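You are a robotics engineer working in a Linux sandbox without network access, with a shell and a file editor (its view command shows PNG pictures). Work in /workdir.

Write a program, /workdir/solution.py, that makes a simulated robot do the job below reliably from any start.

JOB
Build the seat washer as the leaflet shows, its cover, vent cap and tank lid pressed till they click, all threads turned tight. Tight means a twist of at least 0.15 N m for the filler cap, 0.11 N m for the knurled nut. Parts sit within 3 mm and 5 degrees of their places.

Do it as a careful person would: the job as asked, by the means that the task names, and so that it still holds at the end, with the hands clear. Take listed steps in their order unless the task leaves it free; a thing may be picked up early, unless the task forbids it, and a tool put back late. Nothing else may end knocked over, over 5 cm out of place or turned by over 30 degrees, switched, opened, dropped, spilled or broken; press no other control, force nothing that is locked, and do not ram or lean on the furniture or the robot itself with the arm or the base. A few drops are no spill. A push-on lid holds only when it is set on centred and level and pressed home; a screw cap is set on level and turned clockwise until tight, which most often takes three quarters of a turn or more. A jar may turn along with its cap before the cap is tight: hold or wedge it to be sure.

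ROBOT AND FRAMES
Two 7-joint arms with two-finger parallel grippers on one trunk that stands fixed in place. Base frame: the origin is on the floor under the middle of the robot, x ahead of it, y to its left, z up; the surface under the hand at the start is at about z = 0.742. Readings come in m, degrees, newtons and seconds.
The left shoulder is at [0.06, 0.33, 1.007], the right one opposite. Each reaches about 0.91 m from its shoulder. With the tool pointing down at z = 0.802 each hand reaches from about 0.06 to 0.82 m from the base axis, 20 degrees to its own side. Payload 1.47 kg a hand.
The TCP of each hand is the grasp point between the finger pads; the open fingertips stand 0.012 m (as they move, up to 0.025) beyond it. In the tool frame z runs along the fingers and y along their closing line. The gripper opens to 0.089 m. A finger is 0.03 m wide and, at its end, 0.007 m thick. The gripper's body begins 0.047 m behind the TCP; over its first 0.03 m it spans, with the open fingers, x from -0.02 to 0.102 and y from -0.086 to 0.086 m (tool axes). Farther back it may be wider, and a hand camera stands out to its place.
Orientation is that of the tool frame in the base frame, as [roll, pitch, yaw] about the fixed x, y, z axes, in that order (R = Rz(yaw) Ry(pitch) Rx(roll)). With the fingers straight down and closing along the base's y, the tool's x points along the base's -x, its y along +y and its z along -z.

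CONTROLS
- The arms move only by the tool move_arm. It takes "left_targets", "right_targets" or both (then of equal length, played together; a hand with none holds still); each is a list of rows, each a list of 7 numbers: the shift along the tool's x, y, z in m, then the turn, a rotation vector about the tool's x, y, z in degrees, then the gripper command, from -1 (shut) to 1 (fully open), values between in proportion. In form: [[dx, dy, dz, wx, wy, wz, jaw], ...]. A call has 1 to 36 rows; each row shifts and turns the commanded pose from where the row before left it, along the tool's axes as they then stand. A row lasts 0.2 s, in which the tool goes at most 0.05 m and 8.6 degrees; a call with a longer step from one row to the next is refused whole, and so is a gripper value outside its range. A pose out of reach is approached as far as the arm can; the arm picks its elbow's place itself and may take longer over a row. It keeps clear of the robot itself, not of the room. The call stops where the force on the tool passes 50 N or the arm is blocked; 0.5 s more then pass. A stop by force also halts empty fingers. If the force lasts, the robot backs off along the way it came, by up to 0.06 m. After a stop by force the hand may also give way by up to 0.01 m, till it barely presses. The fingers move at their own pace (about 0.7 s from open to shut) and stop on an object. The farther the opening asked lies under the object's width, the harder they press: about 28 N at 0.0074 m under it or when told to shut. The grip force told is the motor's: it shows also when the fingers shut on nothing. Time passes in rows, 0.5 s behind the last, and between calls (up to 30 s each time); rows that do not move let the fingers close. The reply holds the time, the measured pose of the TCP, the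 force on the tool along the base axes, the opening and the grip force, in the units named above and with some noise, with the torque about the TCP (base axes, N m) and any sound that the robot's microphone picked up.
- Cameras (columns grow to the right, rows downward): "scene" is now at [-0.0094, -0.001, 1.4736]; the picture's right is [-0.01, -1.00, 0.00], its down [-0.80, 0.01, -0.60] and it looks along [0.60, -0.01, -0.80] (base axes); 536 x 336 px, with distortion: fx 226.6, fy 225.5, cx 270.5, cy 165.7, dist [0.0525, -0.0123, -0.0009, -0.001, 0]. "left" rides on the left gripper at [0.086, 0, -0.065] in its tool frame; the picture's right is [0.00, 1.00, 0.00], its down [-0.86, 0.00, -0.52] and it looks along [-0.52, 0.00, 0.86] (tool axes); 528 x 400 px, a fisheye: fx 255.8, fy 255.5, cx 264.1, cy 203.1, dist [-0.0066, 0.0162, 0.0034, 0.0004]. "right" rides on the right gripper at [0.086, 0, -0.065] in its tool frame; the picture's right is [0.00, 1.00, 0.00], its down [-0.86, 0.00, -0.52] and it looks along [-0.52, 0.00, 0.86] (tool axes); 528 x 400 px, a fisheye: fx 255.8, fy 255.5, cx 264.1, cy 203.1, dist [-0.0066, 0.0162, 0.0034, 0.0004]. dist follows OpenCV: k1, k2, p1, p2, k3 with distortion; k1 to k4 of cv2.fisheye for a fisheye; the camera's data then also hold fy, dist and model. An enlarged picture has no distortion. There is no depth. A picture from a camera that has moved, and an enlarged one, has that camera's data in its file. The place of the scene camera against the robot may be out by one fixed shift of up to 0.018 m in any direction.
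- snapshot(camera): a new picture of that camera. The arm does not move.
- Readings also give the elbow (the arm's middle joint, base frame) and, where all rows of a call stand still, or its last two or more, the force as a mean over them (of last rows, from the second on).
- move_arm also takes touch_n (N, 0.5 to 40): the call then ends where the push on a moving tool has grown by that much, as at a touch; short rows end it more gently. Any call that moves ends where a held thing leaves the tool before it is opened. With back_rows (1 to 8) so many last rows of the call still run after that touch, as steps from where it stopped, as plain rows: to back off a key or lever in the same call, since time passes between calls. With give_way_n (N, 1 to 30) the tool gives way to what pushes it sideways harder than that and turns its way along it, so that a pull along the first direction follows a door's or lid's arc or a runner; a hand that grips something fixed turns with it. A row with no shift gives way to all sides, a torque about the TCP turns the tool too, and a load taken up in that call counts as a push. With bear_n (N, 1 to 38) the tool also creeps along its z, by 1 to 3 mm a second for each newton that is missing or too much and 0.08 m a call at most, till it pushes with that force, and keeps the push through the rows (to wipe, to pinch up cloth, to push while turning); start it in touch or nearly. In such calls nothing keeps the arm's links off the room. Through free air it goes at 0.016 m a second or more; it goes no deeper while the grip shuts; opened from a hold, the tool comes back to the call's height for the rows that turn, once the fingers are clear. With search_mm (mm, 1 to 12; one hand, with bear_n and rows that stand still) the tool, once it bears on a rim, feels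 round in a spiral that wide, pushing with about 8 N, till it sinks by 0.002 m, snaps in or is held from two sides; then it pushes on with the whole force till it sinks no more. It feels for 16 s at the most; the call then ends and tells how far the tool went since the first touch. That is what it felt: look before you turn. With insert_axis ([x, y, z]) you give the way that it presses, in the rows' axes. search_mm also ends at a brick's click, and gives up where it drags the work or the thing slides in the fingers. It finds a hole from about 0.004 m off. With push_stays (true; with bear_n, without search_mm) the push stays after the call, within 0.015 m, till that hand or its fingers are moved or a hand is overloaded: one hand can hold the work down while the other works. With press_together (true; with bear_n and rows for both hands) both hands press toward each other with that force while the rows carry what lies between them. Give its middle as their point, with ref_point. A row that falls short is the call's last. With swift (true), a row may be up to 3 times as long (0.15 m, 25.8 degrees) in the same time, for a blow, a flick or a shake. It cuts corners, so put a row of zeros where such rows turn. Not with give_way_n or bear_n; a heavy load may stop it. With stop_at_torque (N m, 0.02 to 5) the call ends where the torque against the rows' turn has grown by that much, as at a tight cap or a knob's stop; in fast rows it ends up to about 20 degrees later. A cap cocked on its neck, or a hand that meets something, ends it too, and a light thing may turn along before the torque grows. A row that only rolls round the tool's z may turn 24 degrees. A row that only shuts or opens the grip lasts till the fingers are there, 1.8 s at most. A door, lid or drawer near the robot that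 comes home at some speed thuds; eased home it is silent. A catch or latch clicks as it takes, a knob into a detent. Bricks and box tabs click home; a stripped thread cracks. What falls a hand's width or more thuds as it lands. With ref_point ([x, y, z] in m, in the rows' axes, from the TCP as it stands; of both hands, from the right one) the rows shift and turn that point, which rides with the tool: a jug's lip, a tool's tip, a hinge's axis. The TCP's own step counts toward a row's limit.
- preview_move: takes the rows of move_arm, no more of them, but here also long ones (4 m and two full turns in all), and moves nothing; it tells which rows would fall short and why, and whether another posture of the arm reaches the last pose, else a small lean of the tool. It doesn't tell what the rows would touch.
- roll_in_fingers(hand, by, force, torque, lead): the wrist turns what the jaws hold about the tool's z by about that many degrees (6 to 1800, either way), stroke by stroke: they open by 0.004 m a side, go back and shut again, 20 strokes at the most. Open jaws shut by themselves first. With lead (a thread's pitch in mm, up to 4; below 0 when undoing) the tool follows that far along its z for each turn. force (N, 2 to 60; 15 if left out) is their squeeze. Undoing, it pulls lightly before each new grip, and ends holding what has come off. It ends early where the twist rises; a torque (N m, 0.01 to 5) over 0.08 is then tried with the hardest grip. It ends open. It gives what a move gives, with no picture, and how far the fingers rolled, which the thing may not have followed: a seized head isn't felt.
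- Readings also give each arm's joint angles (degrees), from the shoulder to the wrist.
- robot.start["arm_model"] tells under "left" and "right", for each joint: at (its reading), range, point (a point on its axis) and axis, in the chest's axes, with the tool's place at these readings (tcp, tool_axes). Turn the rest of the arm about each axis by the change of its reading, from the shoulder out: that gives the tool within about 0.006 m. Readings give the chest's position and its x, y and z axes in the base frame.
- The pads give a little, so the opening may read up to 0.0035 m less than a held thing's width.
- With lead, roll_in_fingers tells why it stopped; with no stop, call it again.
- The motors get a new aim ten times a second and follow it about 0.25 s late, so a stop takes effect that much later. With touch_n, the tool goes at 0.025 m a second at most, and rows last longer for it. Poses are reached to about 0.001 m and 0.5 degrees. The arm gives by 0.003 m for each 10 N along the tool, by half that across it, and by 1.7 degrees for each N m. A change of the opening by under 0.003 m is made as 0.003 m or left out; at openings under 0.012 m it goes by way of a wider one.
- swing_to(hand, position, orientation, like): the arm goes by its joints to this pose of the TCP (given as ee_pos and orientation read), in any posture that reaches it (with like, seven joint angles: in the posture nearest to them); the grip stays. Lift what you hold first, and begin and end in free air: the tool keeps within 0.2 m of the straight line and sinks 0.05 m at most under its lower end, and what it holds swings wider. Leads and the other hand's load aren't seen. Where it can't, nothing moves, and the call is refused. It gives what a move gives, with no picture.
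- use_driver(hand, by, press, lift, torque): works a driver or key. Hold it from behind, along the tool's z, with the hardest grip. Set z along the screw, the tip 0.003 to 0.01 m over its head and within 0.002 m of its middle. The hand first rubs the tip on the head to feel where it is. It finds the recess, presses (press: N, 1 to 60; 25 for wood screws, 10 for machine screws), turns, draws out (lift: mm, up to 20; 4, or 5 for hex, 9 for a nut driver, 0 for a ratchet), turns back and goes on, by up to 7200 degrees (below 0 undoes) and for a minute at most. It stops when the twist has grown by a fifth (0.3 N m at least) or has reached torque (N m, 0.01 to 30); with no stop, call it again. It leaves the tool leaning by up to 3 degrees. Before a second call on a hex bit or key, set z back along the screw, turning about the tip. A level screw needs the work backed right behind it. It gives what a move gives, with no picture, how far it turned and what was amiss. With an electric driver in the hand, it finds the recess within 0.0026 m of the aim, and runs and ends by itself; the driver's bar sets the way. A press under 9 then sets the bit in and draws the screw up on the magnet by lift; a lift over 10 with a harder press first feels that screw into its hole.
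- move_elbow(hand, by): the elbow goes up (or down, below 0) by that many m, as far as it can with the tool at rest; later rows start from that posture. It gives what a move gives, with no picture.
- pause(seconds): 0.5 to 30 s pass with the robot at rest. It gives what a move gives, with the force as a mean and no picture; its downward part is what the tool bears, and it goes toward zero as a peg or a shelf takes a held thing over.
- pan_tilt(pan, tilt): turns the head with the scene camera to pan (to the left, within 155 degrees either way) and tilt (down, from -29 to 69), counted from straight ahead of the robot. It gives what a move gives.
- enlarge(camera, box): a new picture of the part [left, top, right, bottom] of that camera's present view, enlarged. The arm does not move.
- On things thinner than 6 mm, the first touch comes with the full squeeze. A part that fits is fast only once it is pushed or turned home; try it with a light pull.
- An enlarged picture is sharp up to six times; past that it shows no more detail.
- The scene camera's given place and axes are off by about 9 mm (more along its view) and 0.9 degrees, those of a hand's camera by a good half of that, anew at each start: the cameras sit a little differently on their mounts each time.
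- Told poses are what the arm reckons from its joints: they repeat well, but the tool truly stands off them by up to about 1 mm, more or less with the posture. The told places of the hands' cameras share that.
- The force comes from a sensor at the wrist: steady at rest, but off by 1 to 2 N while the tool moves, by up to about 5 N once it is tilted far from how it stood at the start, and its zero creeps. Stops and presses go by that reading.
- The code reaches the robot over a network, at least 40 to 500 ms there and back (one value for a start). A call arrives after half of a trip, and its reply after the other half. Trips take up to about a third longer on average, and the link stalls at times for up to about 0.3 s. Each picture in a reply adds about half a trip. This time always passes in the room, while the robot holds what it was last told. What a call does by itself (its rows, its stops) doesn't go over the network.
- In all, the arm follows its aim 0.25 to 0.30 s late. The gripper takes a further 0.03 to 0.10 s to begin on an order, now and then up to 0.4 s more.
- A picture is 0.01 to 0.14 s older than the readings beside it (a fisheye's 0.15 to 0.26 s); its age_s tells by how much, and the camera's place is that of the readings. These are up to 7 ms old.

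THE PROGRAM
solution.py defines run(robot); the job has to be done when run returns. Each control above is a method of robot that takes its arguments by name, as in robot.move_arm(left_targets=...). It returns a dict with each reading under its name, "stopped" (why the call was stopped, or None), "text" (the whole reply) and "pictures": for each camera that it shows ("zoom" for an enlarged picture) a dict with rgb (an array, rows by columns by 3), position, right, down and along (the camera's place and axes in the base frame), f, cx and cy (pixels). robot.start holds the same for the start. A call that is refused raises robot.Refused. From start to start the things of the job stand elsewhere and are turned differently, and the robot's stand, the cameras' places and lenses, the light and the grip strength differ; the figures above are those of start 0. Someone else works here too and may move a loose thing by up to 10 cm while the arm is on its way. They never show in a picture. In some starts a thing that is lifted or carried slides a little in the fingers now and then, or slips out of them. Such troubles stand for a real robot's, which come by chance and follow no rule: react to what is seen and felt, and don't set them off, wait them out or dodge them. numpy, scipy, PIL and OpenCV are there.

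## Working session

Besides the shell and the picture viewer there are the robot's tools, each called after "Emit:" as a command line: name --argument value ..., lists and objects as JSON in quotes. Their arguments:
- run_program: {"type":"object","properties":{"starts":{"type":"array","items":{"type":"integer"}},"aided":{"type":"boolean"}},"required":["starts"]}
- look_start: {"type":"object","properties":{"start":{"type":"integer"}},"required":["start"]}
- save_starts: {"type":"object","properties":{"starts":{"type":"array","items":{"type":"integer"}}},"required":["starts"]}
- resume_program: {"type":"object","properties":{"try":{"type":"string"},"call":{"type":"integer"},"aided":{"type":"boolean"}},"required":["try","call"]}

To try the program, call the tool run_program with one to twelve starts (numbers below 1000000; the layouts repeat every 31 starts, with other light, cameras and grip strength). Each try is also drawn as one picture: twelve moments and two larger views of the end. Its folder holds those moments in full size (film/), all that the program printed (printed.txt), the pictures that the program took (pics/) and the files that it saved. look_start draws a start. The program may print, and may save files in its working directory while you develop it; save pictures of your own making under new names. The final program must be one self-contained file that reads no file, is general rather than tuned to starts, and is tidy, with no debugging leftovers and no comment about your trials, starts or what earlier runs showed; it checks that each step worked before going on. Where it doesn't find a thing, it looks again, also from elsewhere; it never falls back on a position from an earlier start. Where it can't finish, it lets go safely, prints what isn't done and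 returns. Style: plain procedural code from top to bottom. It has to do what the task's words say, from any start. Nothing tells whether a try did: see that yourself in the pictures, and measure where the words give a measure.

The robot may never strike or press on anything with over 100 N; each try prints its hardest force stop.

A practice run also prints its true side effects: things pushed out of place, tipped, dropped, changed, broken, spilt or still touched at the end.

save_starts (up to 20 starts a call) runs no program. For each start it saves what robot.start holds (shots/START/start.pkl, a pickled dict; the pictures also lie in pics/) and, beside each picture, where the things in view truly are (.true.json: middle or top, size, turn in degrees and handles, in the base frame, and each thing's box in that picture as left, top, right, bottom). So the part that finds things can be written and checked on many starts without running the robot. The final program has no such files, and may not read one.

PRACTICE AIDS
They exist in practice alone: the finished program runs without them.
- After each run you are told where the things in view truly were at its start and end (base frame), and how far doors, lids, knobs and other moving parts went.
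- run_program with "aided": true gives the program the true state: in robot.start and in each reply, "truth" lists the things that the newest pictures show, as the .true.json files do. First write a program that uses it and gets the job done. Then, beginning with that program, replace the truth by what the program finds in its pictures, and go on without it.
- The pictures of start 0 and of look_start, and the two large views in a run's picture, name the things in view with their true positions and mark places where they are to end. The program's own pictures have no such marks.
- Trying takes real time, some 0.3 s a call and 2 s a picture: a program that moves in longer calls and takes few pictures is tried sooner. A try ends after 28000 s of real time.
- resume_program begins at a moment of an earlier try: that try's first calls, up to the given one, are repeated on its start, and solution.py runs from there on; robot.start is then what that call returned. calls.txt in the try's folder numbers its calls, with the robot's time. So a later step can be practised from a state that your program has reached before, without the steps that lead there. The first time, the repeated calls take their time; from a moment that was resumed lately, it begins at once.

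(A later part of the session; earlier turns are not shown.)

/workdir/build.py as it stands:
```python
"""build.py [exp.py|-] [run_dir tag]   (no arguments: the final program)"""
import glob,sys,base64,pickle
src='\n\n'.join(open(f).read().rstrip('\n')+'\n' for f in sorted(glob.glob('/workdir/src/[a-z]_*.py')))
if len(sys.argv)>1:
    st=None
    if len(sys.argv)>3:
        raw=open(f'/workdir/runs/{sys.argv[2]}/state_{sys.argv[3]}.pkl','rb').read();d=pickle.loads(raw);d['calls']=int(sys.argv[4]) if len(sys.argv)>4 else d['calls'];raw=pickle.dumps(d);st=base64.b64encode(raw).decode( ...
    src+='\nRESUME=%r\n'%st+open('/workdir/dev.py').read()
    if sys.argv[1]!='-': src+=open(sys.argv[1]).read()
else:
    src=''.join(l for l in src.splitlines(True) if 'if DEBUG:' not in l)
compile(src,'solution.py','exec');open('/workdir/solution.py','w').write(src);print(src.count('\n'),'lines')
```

```bash
cd /workdir; cat src/e_looking.py src/e_survey.py | head -330
```

```text
# ---------------------------------------------------------------- looking

FOUND, PLAINLY, CLEARLY = 0.4, 0.53, 0.75   # shares of a model's edges that a close look shows
SOFT = ("seal", "foam", "boot")             # the kinds that give in the fingers


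def enlarged(hand, box, rows=None):
    zoom = call("enlarge", camera=hand, box=[int(side) for side in box])["pictures"]["zoom"]
    return develop({"rgb": zoom["rgb"][:rows], "f": zoom["f"], "centre": np.array([zoom["cx"], zoom["cy"]]),
                    "camera": tool(hand) @ now["mount"][hand], "tool": tool(hand), "gap": opening(hand),
                    "mat": now["mat"].get(hand)})


def wide(hand):
    """A wide picture of what lies beyond the fingers. It also tells how the mat looks to that camera."""
    picture = enlarged(hand, (114, 0, 414, 300), 436)
    picture["mat"] = now["mat"][hand] = mat_colour(picture)
    return picture


def look(hand, point, size):
    """A picture round a point, size pixels of the fisheye wide."""
    local = carry(inverse(tool(hand) @ now["mount"][hand]), point)
    middle = (264, 203) + 256 * unit(local[:2]) * np.arctan2(np.hypot(*local[:2]), local[2])
    corner_at = np.clip(middle - size / 2, 0, (528 - size, 400 - size))
    return enlarged(hand, [*corner_at, *corner_at + size])


def calibrate(hand):
    """Finds where the camera truly sits on the hand, from the outline of the fingers at two openings."""
    now["mount"][hand] = CAMERA_MOUNT
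    for x in (560, 620, 680):
        views = []
        for gap, box in ((20, (199, 180, 329, 310)), (FULLY_OPEN, (124, 190, 404, 400))):
            grip(hand, gap)
            views.append((dict(enlarged(hand, box), camera=CAMERA_MOUNT), hand_shape(opening(hand))))
        share, mount = mount_from(views)
        if share > CLEARLY:
            now["mount"][hand] = mount
            return
        swing(hand, shift(x, 250 * SIDE[hand], FLOOR + HIGH) @ pointing(0, 30))
    raise Impasse(f"the {hand} camera doesn't show the fingers")


def mount_from(views):
    """The share of the fingers' edges that the views show, and the camera's pose on the hand that fits them best."""
    best = (0, np.eye(4))
    for depth in np.arange(-30, 31, 2.0):
        right, down, _ = CAMERA_MOUNT[:3, :3].T
        pose = shift(*unit(Z * fingertip(20) - CAMERA_MOUNT[:3, 3]) * depth)
        _, pose = sweep([views[0][0]], views[0][1], [pose], grid(0.8, (right, 20), (down, 20)), 0.8, None)
        pose, share, _ = refine(views, pose, (8, 8, 8, 0.8, 0.8, 0.8), None, expected=np.eye(4),
                                windows=(1.5, 1.5, 1.0, 0.6, 0.4, 0.3))
        if share > best[0]:
            best = (share, pose)
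    return best[0], FINGER_OFFSET @ inverse(best[1]) @ CAMERA_MOUNT


def body(name):
    return SHAPES[things[name]["kind"]], things[name]["pose"]


def bodies(*without):
    return [body(name) for name in things if name not in without]


def fitted(name):
    return name in things and things[name]["fitted"]


def middle_of(name):
    model, pose = body(name)
    return carry(pose, Z * model["height"] / 2)


def relocate(name, pose):
    """Puts a thing at a new pose in the robot's mind; what is fitted to the base goes with it."""
    change = pose @ inverse(things[name]["pose"])
    things[name]["pose"] = pose
    if name == "base":
        for thing in things.values():
            if thing["fitted"]:
                thing["pose"] = change @ thing["pose"]


def sight(picture, name, reach, slack, least=0, step=0.7):
    """Looks for a thing within reach of where it is thought to be. Returns the share of its edges that were found."""
    model, pose = body(name)
    others = bodies(name)
    _, found = sweep([picture], model, [pose], grid(step, (X, reach), (Y, reach)), step, others)
    expected = shift(*(found - pose)[:3, 3] * (reach > 2)) @ pose
    found, share, count = refine([(picture, model)], found, slack, others, expected=expected)
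    if count < 20 or share < max(least, FOUND):
        return 0
    relocate(name, found)
    return share


def sight_askew(picture, name, poses, rise, least):
    """Looks for a part that leans, or stands up to rise higher than in one of the poses."""
    model, others = SHAPES[things[name]["kind"]], bodies(name)
    poses = [turn(turn(Z * heading)[:3, 0] * lean, carry(pose, Z * model["height"] / 2)) @ pose for pose in poses
             for lean in (0, 8, 16, 24) for heading in range(0, 360, 45 if lean else 360)]
    _, pose = sweep([picture], model, poses, grid(1.3, (X, 7), (Y, 7), (Z, rise / 2 + 2)) + Z * rise / 2, 1.3, others)
    pose, share, count = refine([(picture, model)], pose, (3, 3, 3, 6, 6, 3), others, windows=(2, 1.5, 1, 0.6, 0.4))
    if count < 20 or share < max(least, FOUND):
        return 0
    things[name]["pose"] = pose
    return share


def sight_held(picture, name, in_hand):
    """Finds how a part sits in the fingers; it may have slid along them or turned between them."""
    kind, others, hand_pose = things[name]["kind"], bodies(name), picture["tool"]
    squash = np.diag([1, min(picture["gap"] / now["held"].pinch.width, 1) if kind in SOFT else 1, 1, 1])
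    model, axes, expected = SHAPES[kind], hand_pose[:3, :3], hand_pose @ squash @ in_hand
    pose, share, _ = refine([(picture, model)], expected, (0.6, 0.3, 0.5, 0.5, 1, 1), others, axes, expected)
    pad, slack = carry(hand_pose, Z * (fingertip(picture["gap"]) - 8)), (3, 0.3, 3, 0.5, 4, 1)
    poses = [turn(axes[:, 1] * pitch, pad) @ expected for pitch in range(-32, 33, 4)]
    _, slid = sweep([picture], model, poses, grid(1, (axes[:, 0], 12), (axes[:, 2], 14)), 1, others)
    slid, slid_share, _ = refine([(picture, model)], slid, slack, others, axes)
    if max(share, slid_share) < PLAINLY:   # rings seen end on leave their depth and their tilt in doubt
        ray = unit(pad - picture["camera"][:3, 3])
        across = grid(0.5, (np.cross(ray, axes[:, 1]), 14))
        starts = [sweep([picture], model, [shift(*ray * depth) @ pitched], across, 0.5, others)[1]
                  for depth in range(-15, 16, 3) for pitched in poses[::2]]
        slid, slid_share, _ = max((refine([(picture, model)], start, slack, others, axes) for start in starts), key=lambda fit: fit[1])
    against_its_weight = (carry(slid, bulk_of(kind)) - carry(expected, bulk_of(kind)))[2] > 1.5
    if slid_share > share + (0.25 if against_its_weight else 0.08):
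        pose, share = slid, slid_share
    things[name]["pose"] = hand_pose @ inverse(squash) @ inverse(hand_pose) @ pose
    things[name]["pose"][:3, :3] = Rotation.from_matrix(things[name]["pose"][:3, :3]).as_matrix()
    return share
# ---------------------------------------------------------------- finding the parts on the table
# How each kind looks from above, the easiest to find first: a ring (radius, height) on which it shows one colour,
# that colour (logarithms of red to green, blue to green and brightness, against the mat), and how much it glints.

LOOKS = {
    "base": (55, 24, (-0.57, 0.18, -0.57), 0.3),
    "clean": (22, 95, (-0.5, 0.44, -0.5), 0.4),
    "cover": (20, 50, (-0.65, 0.18, -0.55), 0.4),
    "waste": (20, 90, (-0.05, 0.1, -0.6), 0.3),
    "lid": (20, 12, (-0.06, 0.17, -0.9), 0.25),
    "boot": (15, 36, (-0.06, 0.17, -1.8), 0.4),
    "cap": (14, 24, (-0.38, 0.66, -0.55), 0.3),
    "foam": (14, 18, (0.04, -0.6, -0.05), 0.25),
    "float": (10, 18, (0.48, -0.5, -0.28), 0.25),
    "seal": (9.5, 8.5, (0.68, -0.09, -0.57), 0.3),
    "vent": (24.5, 22, (-0.04, 0.13, 0.28), 0.25),
    "impeller": (18, 12, (-0.04, 0.12, 0.26), 0.25),
    "motor": (12, 54, (-0.05, 0.14, 0.05), 0.5),
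    "strainer": (9, 23, (-0.05, 0.14, -0.15), 0.35),
    "stand": (13.5, 30, (0.15, -0.2, -0.2), 0.35),
    "nut": (7, 13, (0.15, -0.7, -0.3), 0.7),
    "nozzle": (3, 25, (-0.05, 0.14, -0.95), 0.45),
}
TABLE = grid(5, (X, 270), (Y, 500)) + (595, 0, FLOOR)   # the places that the hands can reach
VIEWPOINTS = ([(520, 220), (720, 220), (720, -40), (720, -300), (520, -300), (520, -40)],
              [(620, -400), (620, -170), (620, 80), (620, 340)])
ROUND_ABOUT = [(20, 0), (-80, 90), (110, -90)]          # viewpoints round one place
POSSIBLE, LIKELY, SURE = 0.26, 0.38, 0.42               # merits of a match in wide pictures


def mat_colour(picture):
    """The logarithms of the mat's colour; it is the warmest of the pale surfaces."""
    spots = np.log(cv2.GaussianBlur(picture["rgb"].astype(np.float32), (0, 0), 1.0) + 8)[::5, ::5].reshape(-1, 3)
    pale = spots[(np.ptp(spots, axis=1) < 0.5) & (spots[:, 1] > np.percentile(spots[:, 1], 90) - 0.5)]
    warmth = pale[:, 1] - pale[:, 2]
    return np.median(pale[warmth >= np.percentile(warmth, 70)], 0)


def colours(picture):
    """The picture's colours measured against the mat."""
    if "colours" not in picture:
        tone = np.log(cv2.GaussianBlur(picture["rgb"].astype(np.float32), (0, 0), 1.0) + 8) - picture["mat"]
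        picture["colours"] = np.dstack([tone[..., 0] - tone[..., 1], tone[..., 2] - tone[..., 1], tone.mean(2)])
    return picture["colours"]


def colour_match(picture, kind, tolerance=(1, 1, 1)):
    """For each pixel, how near its colour is to that of a kind of part."""
    colour, glint = LOOKS[kind][2:]
    leeway = np.array([0.06 + 0.25 * abs(colour[0]), 0.06 + 0.25 * abs(colour[1]), glint]) * tolerance
    return np.exp(-np.square((colours(picture) - colour) / leeway).sum(2) / 2).astype(np.float32)


def beyond_area(points):
    low, high = now["area"]
    return np.linalg.norm(np.maximum(np.maximum(low - points[..., :2], points[..., :2] - high), 0), axis=-1)


def likeness(pictures, kind, points, radius):
    """For each point, how far a ring round it shows a patch of the colour of that kind of part."""
    spots = points[:, None] + np.vstack([ring(radius, 0, 8), ring(SHAPES[kind]["radius"] + 12, 0, 8)])[:, :3]
    total, count = 0, 0.5
    for picture in pictures:
        at = pixels(picture, spots)
        seen, found = in_frame(picture, at[:, :8]).all(1), sample(colour_match(picture, kind), at)
        total, count = total + seen * (found[:, :8].mean(1) - 0.5 * found[:, 8:].mean(1)), count + seen
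    return np.maximum(total / count, 0) * np.exp(-(beyond_area(points) / 110) ** 2)


def strongest(patch, points, size):
    """The strength and the middle of the strongest patch of colour, which is then wiped out."""
    strength, middle = patch.max(), points[patch.argmax()]
    for _ in range(3):
        near = np.linalg.norm((points - middle)[:, :2], axis=1) < size + 4
        middle = np.average(points[near], 0, patch[near] ** 2 + 1e-9)
    patch[near | (patch == strength)] = 0
    return strength, middle


def on_its_side(model):
    return shift(z=model["radius"]) @ turn(Y * 90) @ shift(z=-model["height"] / 2)


def postures(kind, spacing):
    """The ways in which a part can rest on a place, turned in steps of about that many mm at its rim."""
    model = SHAPES[kind]
    yaws = np.linspace(0, 360, 2 * int(np.pi * model["radius"] / spacing), endpoint=False)
    if kind == "base":
        return [turn(Z * yaw) for yaw in yaws]
    if kind == "cover":
        return [np.eye(4)] + [turn(Z * yaw) @ on_its_side(model) for yaw in yaws]
    if kind in OBLONG:
        return [turn(Z * yaw) for yaw in yaws[yaws < 180]]
    return [np.eye(4)]


def search(pictures, kind, places, others):
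    """The likeliest pose of a part at one of the places, beside the things already known, and its merit."""
    model, (radius, height, _, _) = SHAPES[kind], LOOKS[kind]
    patch = likeness(pictures, kind, places + Z * height, radius)
    for other_model, pose in others:
        if not (kind == "nozzle" and other_model is SHAPES["stand"]):
            live = np.flatnonzero(patch > 0.02)
            gaps = distance(other_model["solids"], carry(inverse(pose), places[live] + Z * 6))
            patch[live[gaps < radius]] = 0
    size = model["height"] / 2 if kind == "cover" else model["radius"]
    step, reach = max(2, size / 30), min(5 + size / 4, 25)
    shifts, rests = grid(step, (X, reach), (Y, reach)), postures(kind, 2.5 * step)
    best, least = (0, None), max(0.04, patch.max() / 5)
    for batch in range(8):
        guesses = []
        while patch.max() > least and len(guesses) < min(60 / len(rests), 3 + 4 * batch):
            strength, place = strongest(patch, places, size)
            poses = [shift(*place) @ rest for rest in rests]
            guesses.append((sweep(pictures, model, poses, shifts, step, None)[0] * strength ** 0.3, strength, poses))
        for _, strength, poses in sorted(guesses, key=lambda guess: -guess[0])[:2]:
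            _, rough = sweep(pictures, model, poses, shifts, step)
            fine, share, count = refine([(picture, model) for picture in pictures], rough, (5, 5, 2, 0.3, 0.3, 8), others,
                                        windows=(2 * step, 1.5 * step, 2, 1.5))
            was, middle = carry(rough, Z * model["height"] / 2), carry(fine, Z * model["height"] / 2)
            pose = shift(*(middle - was)[:2]) @ turn(Z * turn_of(fine @ inverse(rough))[2], was) @ rough
            best = max(best, (share * strength ** 0.3 * min(1, count / 60), pose), key=lambda found: found[0])
        if best[0] > SURE + 0.06 * max(2 - batch, 0):
            break
    return best


def kind_of(name):
    return name.split()[-1]


def redness(pictures, point):
    return sum(sample(colours(picture), pixels(picture, point[None]))[0, 0] for picture in pictures)


def turn_end_for_end(pictures, slack, windows, margin=1):
    """Tells by its lip and its grille which way round the cover lies. Returns whether that is not as it was thought."""
    model, pose = body("cover")
    merits = []
    for way_round in [pose] + [pose @ shift(z=length) @ turn(X * 180) for length in (90, 97, 104)]:
        way_round, share, count = refine([(picture, model) for picture in pictures], way_round, slack, bodies("cover"), windows=windows)
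        lip = carry(way_round, ring(21, 102)[:, :3])
        tints = np.concatenate([sample(colours(picture), pixels(picture, lip))[in_frame(picture, pixels(picture, lip)), 0]
                                for picture in pictures] + [[0]])
        merits.append((count * (share - 0.4) * min(np.mean(tints < LOOKS["cover"][2][0] / 2), 0.7), way_round))
    if DEBUG: note('   ends', [round(float(merit[0]), 1) for merit in merits])
    merit, way_round = max(merits[1:], key=lambda found: found[0])
    if merit > margin * max(merits[0][0], 0):
        things["cover"]["pose"] = way_round
        return True
    return False


def find(name, pictures, places, least):
    """Searches the pictures for a loose thing and notes its pose if the match is good enough."""
    others = [body(known) for known in things if known != name and not things[known]["fitted"]]
    merit, pose = search(pictures, kind_of(name), places, others)
    if merit <= least:
        return False
    if name == "base":   # its ends look alike: the red switch tells them apart, and later how it stood before
        pose = max(pose, pose @ turn(Z * 180), key=lambda way_round: way_round[:3, 0] @ things[name]["pose"][:3, 0]
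                   if name in things else redness(pictures, carry(way_round, (*SWITCH, 28))))
    if name == "nozzle" and "stand" in things and np.linalg.norm((pose - things["stand"]["pose"])[:2, 3]) < 12:
        pose = shift(z=5) @ pose
    things.setdefault(name, {"kind": kind_of(name), "pose": pose, "fitted": False})
    relocate(name, pose)
    if name == "cover" and lying(pose):
        turn_end_for_end(pictures, (5, 5, 1, 0.3, 0.3, 4), (4, 3, 2, 1.5))
    return True


def places_round(name):
    return grid(5, (X, 140), (Y, 140)) + (*middle_of(name)[:2], FLOOR)


def hover(hand, x, y):
    """Takes a hand's camera high over a place on the table."""
    pose = pointing(0, 14)
    pose[:3, 3] = (np.clip(x, 440, 740), y, FLOOR + 358) - pose[:3, :3] @ CAMERA_MOUNT[:3, 3]
    take_turn(hand)
    swing(hand, leaned(hand, pose))
    grip(hand, FULLY_OPEN)


def overview(x, y):
    hand = "left" if y > 90 else "right"
    hover(hand, x, y)
    return wide(hand)


def views_round(point, size=None):
    """Pictures of a point from three sides, wide ones unless a size is given."""
    hand, pictures = "left" if point[1] > 0 else "right", []
    for offset in ROUND_ABOUT:
        hover(hand, *point[:2] + offset)
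        pictures.append(look(hand, point, size) if size else wide(hand))
    return pictures
```

```bash
cd /workdir; rm -rf src_042; cp -r src src_042; python3 build.py -; df -h /workdir | tail -1
```

```text
2182 lines
/dev/vda        252G  7.7G   74G  10% /
```

Emit:
run_program --starts '[47,48,51,53,72,95,96,98,99,100,101,102]'

```text
start 47: the program ran to its end; ended at 1273 s after 606 calls; force stops 0; side effects: none; picture: runs/042_start47/film.png
truly, at the start (base frame, m): washer base middle [0.648, -0.153, 0.766], turned -86.0 degrees; tank seal middle [0.424, -0.136, 0.746], turned -85.0 degrees; tank seal middle [0.806, 0.061, 0.746], turned -159.0 degrees; clean tank middle [0.684, 0.098, 0.799], turned -35.0 degrees; strainer middle [0.776, 0.171, 0.753], turned 86.0 degrees; waste tank middle [0.806, -0.432, 0.79], turned 79.0 degrees; float middle [0.498, -0.163, 0.751], turned -98.0 degrees; motor boot middle [0.523, 0.185, 0.76], turned 44.0 degrees; motor middle [0.769, -0.013, 0.782], turned 54.0 degrees; impeller middle [0.467, -0.032, 0.748], turned -108.0 degrees; foam filter middle [0.482, -0.247, 0.751], turned 87.0 degrees; brush nozzle middle [0.715, -0.363, 0.786], turned -2.0 degrees; filler cap middle [0.555, 0.067, 0.754], turned 85.0 degrees; tank lid middle [0.611, -0.449, 0.756], turned 17.0 degrees; knurled nut middle [0.513, -0.09, 0.748], turned -177.0 degrees; motor cover middle [0.705, -0.451, 0.771], turned -86.0 degrees
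truly, at the end (base frame, m): washer base middle [0.648, -0.153, 0.766], turned -86.0 degrees; tank seal middle [0.641, -0.059, 0.77], turned -53.0 degrees; clean tank middle [0.641, -0.059, 0.832], turned -85.0 degrees; strainer middle [0.641, -0.059, 0.885], turned 106.0 degrees; waste tank middle [0.656, -0.246, 0.823], turned 94.0 degrees; float middle [0.657, -0.246, 0.85], turned -64.0 degrees; motor boot middle [0.648, -0.153, 0.784], turned 121.0 degrees; motor middle [0.648, -0.153, 0.811], turned 93.0 degrees; impeller middle [0.648, -0.152, 0.834], turned -22.0 degrees; foam filter middle [0.649, -0.153, 0.871], turned 61.0 degrees; brush nozzle middle [0.597, -0.157, 0.81], turned 94.0 degrees; filler cap middle [0.641, -0.059, 0.889], turned 47.0 degrees; tank lid middle [0.656, -0.246, 0.878], turned -86.0 degrees; knurled nut middle [0.648, -0.153, 0.846], turned -177.0 degrees; motor cover middle [0.648, -0.153, 0.818], turned 180.0 degrees; vent cap middle [0.648, -0.153, 0.874], turned 155.0 degrees
cover: it isn't where it was
waste: the base isn't where it was
The seat washer is built.

start 48: the program ran to its end; ended at 1131 s after 543 calls; force stops 0; side effects: none; picture: runs/042_start48/film.png
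truly, at the start (base frame, m): washer base middle [0.642, -0.123, 0.766], turned -91.0 degrees; tank seal middle [0.537, 0.048, 0.746], turned 156.0 degrees; tank seal middle [0.527, 0.167, 0.746], turned 29.0 degrees; clean tank middle [0.779, 0.16, 0.799], turned -21.0 degrees; strainer middle [0.765, -0.067, 0.753], turned 38.0 degrees; waste tank middle [0.704, -0.404, 0.79], turned -164.0 degrees; float middle [0.746, -0.306, 0.751], turned 131.0 degrees; motor boot middle [0.693, 0.113, 0.76], turned 9.0 degrees; motor middle [0.436, -0.166, 0.782], turned 174.0 degrees; impeller middle [0.607, 0.071, 0.748], turned -50.0 degrees; foam filter middle [0.442, -0.092, 0.751], turned -52.0 degrees; brush nozzle middle [0.608, -0.311, 0.786], turned 119.0 degrees; filler cap middle [0.463, 0.168, 0.754], turned 168.0 degrees; tank lid middle [0.479, -0.478, 0.756], turned 85.0 degrees; knurled nut middle [0.767, -0.146, 0.748], turned 166.0 degrees; motor cover middle [0.483, -0.262, 0.771], turned -44.0 degrees
truly, at the end (base frame, m): washer base middle [0.643, -0.123, 0.766], turned -91.0 degrees; tank seal middle [0.644, -0.029, 0.77], turned -159.0 degrees; tank seal middle [0.641, -0.216, 0.77], turned 72.0 degrees; clean tank middle [0.644, -0.029, 0.832], turned -90.0 degrees; waste tank middle [0.641, -0.216, 0.823], turned -91.0 degrees; float middle [0.641, -0.216, 0.85], turned 157.0 degrees; motor boot middle [0.643, -0.122, 0.784], turned -48.0 degrees; motor middle [0.643, -0.123, 0.811], turned -111.0 degrees; impeller middle [0.643, -0.123, 0.834], turned -94.0 degrees; foam filter middle [0.642, -0.122, 0.871], turned -66.0 degrees; brush nozzle middle [0.591, -0.122, 0.81], turned 89.0 degrees; filler cap middle [0.644, -0.029, 0.889],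 turned -173.0 degrees; tank lid middle [0.641, -0.216, 0.878], turned 89.0 degrees; motor cover middle [0.643, -0.123, 0.818], turned -151.0 degrees; vent cap middle [0.643, -0.123, 0.874], turned 125.0 degrees; dip tube middle [0.5, -0.55, 0.814], turned -90.0 degrees
lid: it doesn't click
The seat washer is built.

start 51: the program ran to its end; ended at 1700 s after 755 calls; force stops 0; side effects: none; picture: runs/042_start51/film.png
truly, at the start (base frame, m): washer base middle [0.695, -0.09, 0.766], turned -90.0 degrees; tank seal middle [0.58, -0.037, 0.746], turned 7.0 degrees; tank seal middle [0.504, 0.066, 0.746], turned 28.0 degrees; clean tank middle [0.645, 0.237, 0.799], turned -9.0 degrees; strainer middle [0.718, 0.108, 0.753], turned -74.0 degrees; waste tank middle [0.746, -0.406, 0.79], turned 133.0 degrees; float middle [0.585, -0.381, 0.751], turned -37.0 degrees; motor boot middle [0.658, 0.116, 0.76], turned -169.0 degrees; motor middle [0.485, 0.134, 0.782], turned 2.0 degrees; impeller middle [0.544, -0.182, 0.748], turned 176.0 degrees; foam filter middle [0.507, -0.111, 0.751], turned -115.0 degrees; brush nozzle middle [0.811, 0.009, 0.786], turned 104.0 degrees; filler cap middle [0.552, 0.142, 0.754], turned -60.0 degrees; tank lid middle [0.849, -0.386, 0.756], turned 175.0 degrees; knurled nut middle [0.493, -0.324, 0.748], turned 173.0 degrees; motor cover middle [0.622, -0.284, 0.771], turned 114.0 degrees
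truly, at the end (base frame, m): washer base middle [0.696, -0.09, 0.766], turned -90.0 degrees; tank seal middle [0.696, -0.184, 0.77], turned 56.0 degrees; tank seal middle [0.696, 0.005, 0.77], turned 52.0 degrees; clean tank middle [0.696, 0.004, 0.832], turned 91.0 degrees; strainer middle [0.695, 0.004, 0.885], turned -58.0 degrees; waste tank middle [0.696, -0.183, 0.823], turned 90.0 degrees; float middle [0.696, -0.183, 0.85], turned -9.0 degrees; motor boot middle [0.696, -0.09, 0.784], turned 165.0 degrees; motor middle [0.696, -0.09, 0.811], turned 45.0 degrees; impeller middle [0.695, -0.09, 0.834], turned 130.0 degrees; foam filter middle [0.695, -0.089, 0.871], turned -131.0 degrees; brush nozzle middle [0.644, -0.089, 0.81], turned -89.0 degrees; filler cap middle [0.696, 0.004, 0.889], turned -40.0 degrees; tank lid middle [0.696, -0.183, 0.878], turned -90.0 degrees; knurled nut middle [0.696, -0.09, 0.846], turned -74.0 degrees; motor cover middle [0.696, -0.09, 0.818], turned -150.0 degrees
nozzle: it doesn't sit right
The seat washer is built.

start 53: the program ran to its end; ended at 1132 s after 560 calls; force stops 0; side effects: none; picture: runs/042_start53/film.png
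truly, at the start (base frame, m): washer base middle [0.695, -0.04, 0.766], turned -90.0 degrees; tank seal middle [0.623, 0.247, 0.746], turned 97.0 degrees; tank seal middle [0.496, 0.072, 0.746], turned 102.0 degrees; clean tank middle [0.733, 0.178, 0.799], turned 62.0 degrees; strainer middle [0.567, 0.202, 0.753], turned 86.0 degrees; waste tank middle [0.838, -0.353, 0.79], turned -129.0 degrees; float middle [0.478, -0.135, 0.751], turned -169.0 degrees; motor boot middle [0.488, 0.197, 0.76], turned -139.0 degrees; motor middle [0.61, 0.143, 0.782], turned 94.0 degrees; impeller middle [0.557, 0.076, 0.748], turned -87.0 degrees; foam filter middle [0.733, -0.319, 0.751], turned -175.0 degrees; brush nozzle middle [0.663, -0.231, 0.786], turned 101.0 degrees; filler cap middle [0.804, 0.053, 0.754], turned -173.0 degrees; tank lid middle [0.569, -0.349, 0.756], turned 110.0 degrees; knurled nut middle [0.511, -0.191, 0.748], turned 8.0 degrees; motor cover middle [0.553, -0.075, 0.771], turned -125.0 degrees
truly, at the end (base frame, m): washer base middle [0.695, -0.04, 0.766], turned -90.0 degrees; tank seal middle [0.695, -0.133, 0.77], turned -149.0 degrees; tank seal middle [0.696, 0.055, 0.77], turned 59.0 degrees; clean tank middle [0.696, 0.054, 0.832], turned 91.0 degrees; strainer middle [0.696, 0.054, 0.885], turned 68.0 degrees; waste tank middle [0.696, -0.134, 0.823], turned -90.0 degrees; float middle [0.696, -0.134, 0.85], turned -111.0 degrees; motor boot middle [0.696, -0.04, 0.784], turned -154.0 degrees; motor middle [0.696, -0.04, 0.811], turned 118.0 degrees; impeller middle [0.696, -0.04, 0.834], turned -17.0 degrees; foam filter middle [0.696, -0.04, 0.871], turned -176.0 degrees; brush nozzle middle [0.644, -0.04, 0.81], turned 90.0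 degrees; filler cap middle [0.696, 0.054, 0.889], turned 160.0 degrees; tank lid middle [0.695, -0.134, 0.879], turned 90.0 degrees; knurled nut middle [0.696, -0.04, 0.846], turned 130.0 degrees; motor cover middle [0.695, -0.04, 0.818], turned -90.0 degrees
The seat washer is built.

start 72: the program ran to its end; ended at 1090 s after 541 calls; force stops 0; side effects: none; picture: runs/042_start72/film.png
truly, at the start (base frame, m): washer base middle [0.579, -0.074, 0.766], turned -89.0 degrees; tank seal middle [0.512, 0.181, 0.746], turned -40.0 degrees; tank seal middle [0.58, 0.214, 0.746], turned 66.0 degrees; clean tank middle [0.694, 0.227, 0.799], turned 59.0 degrees; strainer middle [0.519, 0.113, 0.753], turned -164.0 degrees; waste tank middle [0.703, -0.366, 0.79], turned 95.0 degrees; float middle [0.438, -0.23, 0.751], turned -24.0 degrees; motor boot middle [0.434, 0.179, 0.76], turned -20.0 degrees; motor middle [0.702, -0.021, 0.782], turned -161.0 degrees; impeller middle [0.426, 0.047, 0.748], turned -17.0 degrees; foam filter middle [0.711, -0.274, 0.751], turned 90.0 degrees; brush nozzle middle [0.435, -0.295, 0.786], turned -34.0 degrees; filler cap middle [0.634, 0.113, 0.754], turned -147.0 degrees; tank lid middle [0.546, -0.368, 0.756], turned -90.0 degrees; knurled nut middle [0.369, -0.21, 0.748], turned 8.0 degrees; motor cover middle [0.426, -0.095, 0.794], turned -94.0 degrees
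truly, at the end (base frame, m): washer base middle [0.579, -0.074, 0.766], turned -89.0 degrees; tank seal middle [0.58, -0.168, 0.77], turned -22.0 degrees; tank seal middle [0.579, 0.021, 0.77], turned 98.0 degrees; clean tank middle [0.579, 0.02, 0.832], turned 91.0 degrees; strainer middle [0.579, 0.021, 0.885], turned 167.0 degrees; waste tank middle [0.58, -0.167, 0.823], turned 91.0 degrees; float middle [0.581, -0.167, 0.85], turned 22.0 degrees; motor boot middle [0.58, -0.074, 0.784], turned -33.0 degrees; motor middle [0.58, -0.074, 0.811], turned 155.0 degrees; impeller middle [0.58, -0.073, 0.834], turned 15.0 degrees; foam filter middle [0.579, -0.074, 0.871], turned 62.0 degrees; brush nozzle middle [0.527, -0.074, 0.81], turned 90.0 degrees; filler cap middle [0.579, 0.02, 0.889], turned -129.0 degrees; tank lid middle [0.58, -0.167, 0.878], turned -89.0 degrees; knurled nut middle [0.58, -0.074, 0.846], turned 88.0 degrees; motor cover middle [0.579, -0.074, 0.818], turned -94.0 degrees
first seal: it isn't where it was
The seat washer is built.

start 95: the program ran to its end; ended at 1117 s after 581 calls; force stops 0; side effects: none; picture: runs/042_start95/film.png
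truly, at the start (base frame, m): washer base middle [0.645, -0.09, 0.766], turned -90.0 degrees; tank seal middle [0.753, -0.149, 0.746], turned -122.0 degrees; tank seal middle [0.507, 0.052, 0.746], turned -47.0 degrees; clean tank middle [0.757, 0.236, 0.799], turned 122.0 degrees; strainer middle [0.443, 0.19, 0.753], turned -23.0 degrees; waste tank middle [0.671, -0.373, 0.79], turned 179.0 degrees; float middle [0.451, -0.39, 0.751], turned -82.0 degrees; motor boot middle [0.59, 0.094, 0.76], turned 91.0 degrees; motor middle [0.552, 0.179, 0.782], turned -123.0 degrees; impeller middle [0.768, -0.014, 0.748], turned 71.0 degrees; foam filter middle [0.512, -0.019, 0.751], turned 7.0 degrees; brush nozzle middle [0.528, -0.121, 0.786], turned -141.0 degrees; filler cap middle [0.7, 0.095, 0.754], turned -113.0 degrees; tank lid middle [0.551, -0.292, 0.756], turned -58.0 degrees; knurled nut middle [0.405, -0.227, 0.748], turned -130.0 degrees; motor cover middle [0.776, -0.292, 0.771], turned 54.0 degrees
truly, at the end (base frame, m): washer base middle [0.645, -0.09, 0.766], turned -90.0 degrees; tank seal middle [0.645, -0.184, 0.77], turned -74.0 degrees; clean tank middle [0.646, 0.004, 0.832], turned 91.0 degrees; strainer middle [0.645, 0.005, 0.885], turned -38.0 degrees; waste tank middle [0.646, -0.183, 0.823], turned 90.0 degrees; float middle [0.646, -0.183, 0.85], turned -53.0 degrees; motor boot middle [0.645, -0.09, 0.784], turned -5.0 degrees; motor middle [0.646, -0.09, 0.811], turned -155.0 degrees; impeller middle [0.646, -0.09, 0.834], turned 71.0 degrees; foam filter middle [0.645, -0.09, 0.871], turned -39.0 degrees; brush nozzle middle [0.593, -0.09, 0.81], turned -89.0 degrees; filler cap middle [0.646, 0.004, 0.889], turned -95.0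 degrees; tank lid middle [0.646, -0.183, 0.878], turned -90.0 degrees; knurled nut middle [0.646, -0.09, 0.846], turned -135.0 degrees; motor cover middle [0.645, -0.09, 0.818], turned -120.0 degrees; vent cap middle [0.646, -0.09, 0.875], turned -121.0 degrees
cover: the arm can't reach there
cover: the fingers met something
The seat washer is built.

start 96: the program ran to its end; ended at 1754 s after 872 calls; force stops 0; side effects: none; picture: runs/042_start96/film.png
truly, at the start (base frame, m): washer base middle [0.722, -0.151, 0.766], turned -95.0 degrees; tank seal middle [0.642, 0.133, 0.746], turned -84.0 degrees; tank seal middle [0.81, 0.12, 0.746], turned 17.0 degrees; clean tank middle [0.724, 0.127, 0.799], turned -84.0 degrees; strainer middle [0.584, -0.131, 0.753], turned 23.0 degrees; waste tank middle [0.8, -0.377, 0.79], turned -72.0 degrees; float middle [0.45, -0.314, 0.751], turned -61.0 degrees; motor boot middle [0.508, 0.085, 0.76], turned 18.0 degrees; motor middle [0.487, 0.001, 0.782], turned -47.0 degrees; impeller middle [0.492, -0.19, 0.748], turned 69.0 degrees; foam filter middle [0.542, -0.274, 0.751], turned -167.0 degrees; brush nozzle middle [0.548, -0.377, 0.786], turned -134.0 degrees; filler cap middle [0.788, 0.047, 0.754], turned -26.0 degrees; tank lid middle [0.634, -0.375, 0.756], turned -165.0 degrees; knurled nut middle [0.698, 0.028, 0.748], turned 121.0 degrees; motor cover middle [0.489, -0.098, 0.771], turned 166.0 degrees
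truly, at the end (base frame, m): washer base middle [0.722, -0.151, 0.766], turned -95.0 degrees; tank seal middle [0.713, -0.244, 0.77], turned -73.0 degrees; clean tank middle [0.731, -0.057, 0.832], turned 86.0 degrees; strainer middle [0.732, -0.057, 0.885], turned -9.0 degrees; waste tank middle [0.714, -0.245, 0.823], turned -95.0 degrees; float middle [0.715, -0.245, 0.85], turned 8.0 degrees; motor boot middle [0.722, -0.151, 0.784], turned -134.0 degrees; motor middle [0.722, -0.151, 0.811], turned 13.0 degrees; impeller middle [0.723, -0.151, 0.834], turned 55.0 degrees; foam filter middle [0.722, -0.151, 0.871], turned -114.0 degrees; brush nozzle middle [0.67, -0.146, 0.81], turned -95.0 degrees; filler cap middle [0.731, -0.057, 0.889], turned -26.0 degrees; tank lid middle [0.714, -0.245, 0.878], turned 85.0 degrees; knurled nut middle [0.722, -0.151, 0.846], turned 79.0 degrees; motor cover middle [0.722, -0.151, 0.818], turned -95.0 degrees; vent cap middle [0.723, -0.151, 0.875], turned -155.0 degrees
waste: the base isn't where it was
waste: the base isn't where it was
waste: the base isn't where it was
waste: the base isn't where it was
waste: the base isn't where it was
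The seat washer is built.

start 98: the program ran to its end; ended at 1060 s after 528 calls; force stops 0; side effects: none; picture: runs/042_start98/film.png
truly, at the start (base frame, m): washer base middle [0.688, -0.183, 0.766], turned -4.0 degrees; tank seal middle [0.549, 0.045, 0.746], turned 57.0 degrees; tank seal middle [0.665, 0.199, 0.746], turned 1.0 degrees; clean tank middle [0.618, 0.049, 0.799], turned -4.0 degrees; strainer middle [0.695, 0.012, 0.753], turned -21.0 degrees; waste tank middle [0.809, -0.367, 0.79], turned -177.0 degrees; float middle [0.48, -0.353, 0.751], turned -175.0 degrees; motor boot middle [0.518, 0.121, 0.76], turned 157.0 degrees; motor middle [0.495, 0.007, 0.782], turned -174.0 degrees; impeller middle [0.488, -0.061, 0.748], turned -147.0 degrees; foam filter middle [0.486, -0.143, 0.751], turned -69.0 degrees; brush nozzle middle [0.75, -0.041, 0.786], turned 83.0 degrees; filler cap middle [0.759, 0.098, 0.754], turned -156.0 degrees; tank lid middle [0.664, -0.385, 0.756], turned 11.0 degrees; knurled nut middle [0.754, 0.16, 0.748], turned -29.0 degrees; motor cover middle [0.536, -0.412, 0.771], turned -7.0 degrees
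truly, at the end (base frame, m): washer base middle [0.688, -0.183, 0.766], turned -4.0 degrees; tank seal middle [0.782, -0.188, 0.77], turned 33.0 degrees; tank seal middle [0.594, -0.177, 0.77], turned 12.0 degrees; clean tank middle [0.594, -0.177, 0.832], turned -3.0 degrees; waste tank middle [0.782, -0.188, 0.823], turned 176.0 degrees; float middle [0.782, -0.188, 0.85], turned -179.0 degrees; motor boot middle [0.688, -0.182, 0.784], turned 133.0 degrees; motor middle [0.689, -0.182, 0.811], turned 152.0 degrees; impeller middle [0.689, -0.182, 0.834], turned 165.0 degrees; foam filter middle [0.689, -0.182, 0.871], turned -89.0 degrees; brush nozzle middle [0.685, -0.235, 0.81], turned 176.0 degrees; filler cap middle [0.594, -0.177, 0.889], turned 175.0 degrees; tank lid middle [0.782, -0.187, 0.88], turned -4.0 degrees; knurled nut middle [0.689, -0.182, 0.846], turned -143.0 degrees; motor cover middle [0.688, -0.183, 0.818], turned -169.0 degrees; vent cap middle [0.688, -0.183, 0.874], turned 153.0 degrees
The seat washer is built.

start 99: the program ran to its end; ended at 1091 s after 524 calls; force stops 0; side effects: none; picture: runs/042_start99/film.png
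truly, at the start (base frame, m): washer base middle [0.678, 0.074, 0.766], turned -92.0 degrees; tank seal middle [0.505, 0.205, 0.746], turned -68.0 degrees; tank seal middle [0.621, 0.274, 0.746], turned -178.0 degrees; clean tank middle [0.706, 0.325, 0.799], turned 60.0 degrees; strainer middle [0.545, 0.256, 0.753], turned -97.0 degrees; waste tank middle [0.821, -0.208, 0.79], turned 93.0 degrees; float middle [0.535, 0.07, 0.751], turned -8.0 degrees; motor boot middle [0.507, 0.138, 0.76], turned 111.0 degrees; motor middle [0.517, 0.32, 0.782], turned 86.0 degrees; impeller middle [0.541, 0.384, 0.748], turned -103.0 degrees; foam filter middle [0.56, -0.063, 0.751], turned 176.0 degrees; brush nozzle middle [0.811, -0.087, 0.786], turned -179.0 degrees; filler cap middle [0.802, 0.234, 0.754], turned -9.0 degrees; tank lid middle [0.667, -0.18, 0.756], turned 167.0 degrees; knurled nut middle [0.493, -0.1, 0.748], turned 122.0 degrees; motor cover middle [0.484, 0.007, 0.771], turned 179.0 degrees
truly, at the end (base frame, m): washer base middle [0.679, 0.074, 0.766], turned -92.0 degrees; tank seal middle [0.675, -0.021, 0.77], turned -87.0 degrees; tank seal middle [0.683, 0.168, 0.77], turned -134.0 degrees; clean tank middle [0.683, 0.168, 0.832], turned 89.0 degrees; strainer middle [0.683, 0.167, 0.885], turned -130.0 degrees; waste tank middle [0.675, -0.02, 0.823], turned 88.0 degrees; float middle [0.675, -0.02, 0.85], turned 19.0 degrees; motor boot middle [0.679, 0.074, 0.784], turned 136.0 degrees; motor middle [0.679, 0.074, 0.811], turned 73.0 degrees; impeller middle [0.68, 0.074, 0.834], turned -40.0 degrees; foam filter middle [0.679, 0.073, 0.871], turned 144.0 degrees; brush nozzle middle [0.627, 0.076, 0.81], turned 87.0 degrees; filler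 cap middle [0.683, 0.168, 0.889], turned -6.0 degrees; tank lid middle [0.675, -0.02, 0.878], turned 88.0 degrees; knurled nut middle [0.679, 0.074, 0.846], turned -170.0 degrees; motor cover middle [0.679, 0.074, 0.818], turned -159.0 degrees
The seat washer is built.

start 100: the program ran to its end; ended at 1080 s after 527 calls; force stops 0; side effects: none; picture: runs/042_start100/film.png
truly, at the start (base frame, m): washer base middle [0.713, -0.087, 0.766], turned -92.0 degrees; tank seal middle [0.458, 0.179, 0.746], turned -38.0 degrees; tank seal middle [0.491, -0.047, 0.746], turned -127.0 degrees; clean tank middle [0.732, 0.108, 0.799], turned -97.0 degrees; strainer middle [0.531, 0.167, 0.753], turned 82.0 degrees; waste tank middle [0.805, -0.365, 0.79], turned 87.0 degrees; float middle [0.673, -0.286, 0.751], turned -151.0 degrees; motor boot middle [0.569, -0.072, 0.76], turned -132.0 degrees; motor middle [0.59, 0.161, 0.782], turned -19.0 degrees; impeller middle [0.496, -0.234, 0.748], turned -105.0 degrees; foam filter middle [0.574, -0.216, 0.751], turned -10.0 degrees; brush nozzle middle [0.812, -0.28, 0.786], turned -109.0 degrees; tank lid middle [0.668, -0.373, 0.756], turned -87.0 degrees; knurled nut middle [0.505, -0.134, 0.748], turned 2.0 degrees; motor cover middle [0.551, 0.029, 0.771], turned 25.0 degrees; vent cap middle [0.546, -0.337, 0.753], turned -133.0 degrees
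truly, at the end (base frame, m): washer base middle [0.714, -0.087, 0.766], turned -92.0 degrees; tank seal middle [0.709, -0.181, 0.77], turned -38.0 degrees; tank seal middle [0.717, 0.007, 0.77], turned -113.0 degrees; clean tank middle [0.718, 0.007, 0.832], turned -92.0 degrees; strainer middle [0.717, 0.006, 0.885], turned 23.0 degrees; waste tank middle [0.71, -0.181, 0.823], turned 88.0 degrees; float middle [0.711, -0.18, 0.85], turned -21.0 degrees; motor boot middle [0.714, -0.087, 0.784], turned 168.0 degrees; motor middle [0.715, -0.088, 0.811], turned -13.0 degrees; impeller middle [0.715, -0.087, 0.834], turned -83.0 degrees; foam filter middle [0.713, -0.087, 0.871], turned -13.0 degrees; brush nozzle middle [0.662, -0.085, 0.81], turned -91.0 degrees; filler cap middle [0.718, 0.007, 0.889], turned 78.0 degrees; tank lid middle [0.71, -0.181, 0.878], turned -92.0 degrees; knurled nut middle [0.715, -0.088, 0.846], turned -31.0 degrees; motor cover middle [0.714, -0.087, 0.818], turned -169.0 degrees
The seat washer is built.

start 101: the program ran to its end; ended at 603 s after 296 calls; force stops 0; side effects: sw cover is still touched; picture: runs/042_start101/film.png
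truly, at the start (base frame, m): washer base middle [0.612, -0.136, 0.766], turned -88.0 degrees; tank seal middle [0.434, -0.034, 0.746], turned 165.0 degrees; tank seal middle [0.424, 0.171, 0.746], turned -108.0 degrees; clean tank middle [0.669, 0.136, 0.799], turned 91.0 degrees; strainer middle [0.444, 0.054, 0.753], turned -62.0 degrees; waste tank middle [0.711, -0.4, 0.79], turned 79.0 degrees; float middle [0.725, -0.156, 0.751], turned 115.0 degrees; motor boot middle [0.494, -0.213, 0.76], turned -100.0 degrees; motor middle [0.49, 0.133, 0.782], turned 23.0 degrees; impeller middle [0.496, -0.131, 0.748], turned -95.0 degrees; foam filter middle [0.413, -0.245, 0.751], turned 15.0 degrees; brush nozzle middle [0.645, -0.335, 0.791], turned 0.0 degrees; filler cap middle [0.663, 0.044, 0.754], turned -96.0 degrees; tank lid middle [0.554, -0.416, 0.756], turned 100.0 degrees; knurled nut middle [0.464, -0.322, 0.748], turned -179.0 degrees; motor cover middle [0.365, 0.022, 0.771], turned 88.0 degrees
truly, at the end (base frame, m): washer base middle [0.612, -0.136, 0.766], turned -88.0 degrees; tank seal middle [0.616, -0.23, 0.77], turned -142.0 degrees; tank seal middle [0.609, -0.043, 0.77], turned -151.0 degrees; clean tank middle [0.669, 0.136, 0.799], turned 91.0 degrees; strainer middle [0.444, 0.054, 0.753], turned -62.0 degrees; waste tank middle [0.711, -0.4, 0.79], turned 79.0 degrees; float middle [0.725, -0.156, 0.751], turned 115.0 degrees; motor boot middle [0.612, -0.137, 0.784], turned -100.0 degrees; motor middle [0.612, -0.137, 0.811], turned 93.0 degrees; impeller middle [0.612, -0.137, 0.834], turned -22.0 degrees; foam filter middle [0.413, -0.245, 0.751], turned 15.0 degrees; brush nozzle middle [0.645, -0.335, 0.791], turned 0.0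 degrees; filler cap middle [0.663, 0.044, 0.754], turned -96.0 degrees; tank lid middle [0.554, -0.416, 0.756], turned 100.0 degrees; knurled nut middle [0.612, -0.137, 0.846], turned -126.0 degrees; motor cover middle [0.415, -0.054, 1.015], turned -135.0 degrees
cover: the arm was stopped on its way
cover: the arm can't reach there
cover: the arm can't reach there
cover: the arm can't reach there
cover: the arm can't reach there
cover: the arm can't reach there
cover: the arm can't reach there
cover: the arm can't reach there
cover: the arm can't reach there
cover: the arm can't reach there
Giving up: the cover can't be fitted.
The hands aren't parked: the arm can't reach there.
Not done: cover, foam, vent, clean, strainer, cap, waste, float, lid, nozzle, the last check

start 102: the program ran to its end; ended at 1094 s after 530 calls; force stops 0; side effects: none; picture: runs/042_start102/film.png
truly, at the start (base frame, m): washer base middle [0.683, 0.057, 0.766], turned -89.0 degrees; tank seal middle [0.763, 0.334, 0.746], turned -25.0 degrees; tank seal middle [0.469, 0.214, 0.746], turned -154.0 degrees; clean tank middle [0.678, 0.329, 0.799], turned -83.0 degrees; strainer middle [0.796, 0.204, 0.753], turned 27.0 degrees; waste tank middle [0.74, -0.205, 0.79], turned 180.0 degrees; float middle [0.494, -0.133, 0.751], turned 13.0 degrees; motor boot middle [0.491, 0.083, 0.76], turned 174.0 degrees; motor middle [0.589, 0.343, 0.782], turned -83.0 degrees; impeller middle [0.816, 0.012, 0.748], turned 99.0 degrees; foam filter middle [0.57, -0.124, 0.751], turned -106.0 degrees; brush nozzle middle [0.807, -0.129, 0.786], turned -67.0 degrees; filler cap middle [0.659, 0.248, 0.754], turned 44.0 degrees; tank lid middle [0.645, -0.261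, 0.756], turned 12.0 degrees; knurled nut middle [0.571, 0.177, 0.748], turned 34.0 degrees; motor cover middle [0.524, -0.009, 0.771], turned -15.0 degrees
truly, at the end (base frame, m): washer base middle [0.683, 0.057, 0.766], turned -89.0 degrees; tank seal middle [0.681, 0.15, 0.77], turned 177.0 degrees; clean tank middle [0.681, 0.151, 0.832], turned -88.0 degrees; strainer middle [0.681, 0.151, 0.885], turned 29.0 degrees; waste tank middle [0.685, -0.037, 0.823], turned 91.0 degrees; float middle [0.686, -0.037, 0.85], turned 71.0 degrees; motor boot middle [0.683, 0.057, 0.784], turned -142.0 degrees; motor middle [0.683, 0.057, 0.811], turned -69.0 degrees; foam filter middle [0.684, 0.056, 0.871], turned -152.0 degrees; brush nozzle middle [0.632, 0.055, 0.81], turned -88.0 degrees; filler cap middle [0.681, 0.151, 0.889], turned -40.0 degrees; tank lid middle [0.686, -0.037, 0.88], turned -89.0 degrees; knurled nut middle [0.683, 0.057, 0.846], turned 56.0 degrees; motor cover middle [0.683, 0.057, 0.818], turned -143.0 degrees; vent cap middle [0.683, 0.057, 0.874], turned -129.0 degrees; dip tube middle [0.55, -0.35, 0.814], turned -90.0 degrees
The seat washer is built.
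```

```bash
cd /workdir; cat ctx.py lg.py sp.py; python3 ctx.py 042_start101 "stopped on its way" 45 25 1 260
```

```text
import sys,re
# ctx.py run pattern before after [nth] [width]
L=open('/workdir/runs/%s/log.txt'%sys.argv[1]).read().split('\n')
k=[i for i,l in enumerate(L) if re.search(sys.argv[2],l)][int(sys.argv[5]) if len(sys.argv)>5 else 0]
for l in L[max(k-int(sys.argv[3]),0):k+int(sys.argv[4])+1]:
    l=re.sub(r'\s+',' ',l);l=re.sub(r"J\[.*?\]|Tz \S+|'insert_axis': \[.*?\]|move_ | \((right|left) hand\)","",l).replace("'","").replace('[ ','[');print(l[:int(sys.argv[6]) if len(sys.argv)>6 else 150])
import sys,re
# compact log: lg.py run [from_tag [to_tag]] ; only non-call lines
L=open('/workdir/runs/%s/log.txt'%sys.argv[1]).read().split('\n')
pat=sys.argv[2] if len(sys.argv)>2 else 'PLAN|!!!|held|pressed|seated|Trace|Error'
last=''
for l in L:
    if l.startswith('#'): last=l.split()[0]
    if re.search(pat,l): print(last if not l.startswith('#') else '',re.sub(r'\s+',' ',l)[:int(sys.argv[3]) if len(sys.argv)>3 else 130])
exec(open('/workdir/dv.py').read())
a=sys.argv
ids=[int(x) for x in a[2].split(',')]
showpics(a[1],ids,cols=int(a[3]) if len(a)>3 else min(3,len(ids)),sc=float(a[4]) if len(a)>4 else 1,dots=not(len(a)>5))Traceback (most recent call last):
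  File "/workdir/ctx.py", line 4, in <module>
    k=[i for i,l in enumerate(L) if re.search(sys.argv[2],l)][int(sys.argv[5]) if len(sys.argv)>5 else 0]
      ~~~~~~~~~~~~~~~~~~~~~~~~~~~~~~~~~~~~~~~~~~~~~~~~~~~~~~~^^^^^^^^^^^^^^^^^^^^^^^^^^^^^^^^^^^^^^^^^^^^
IndexError: list index out of range
```

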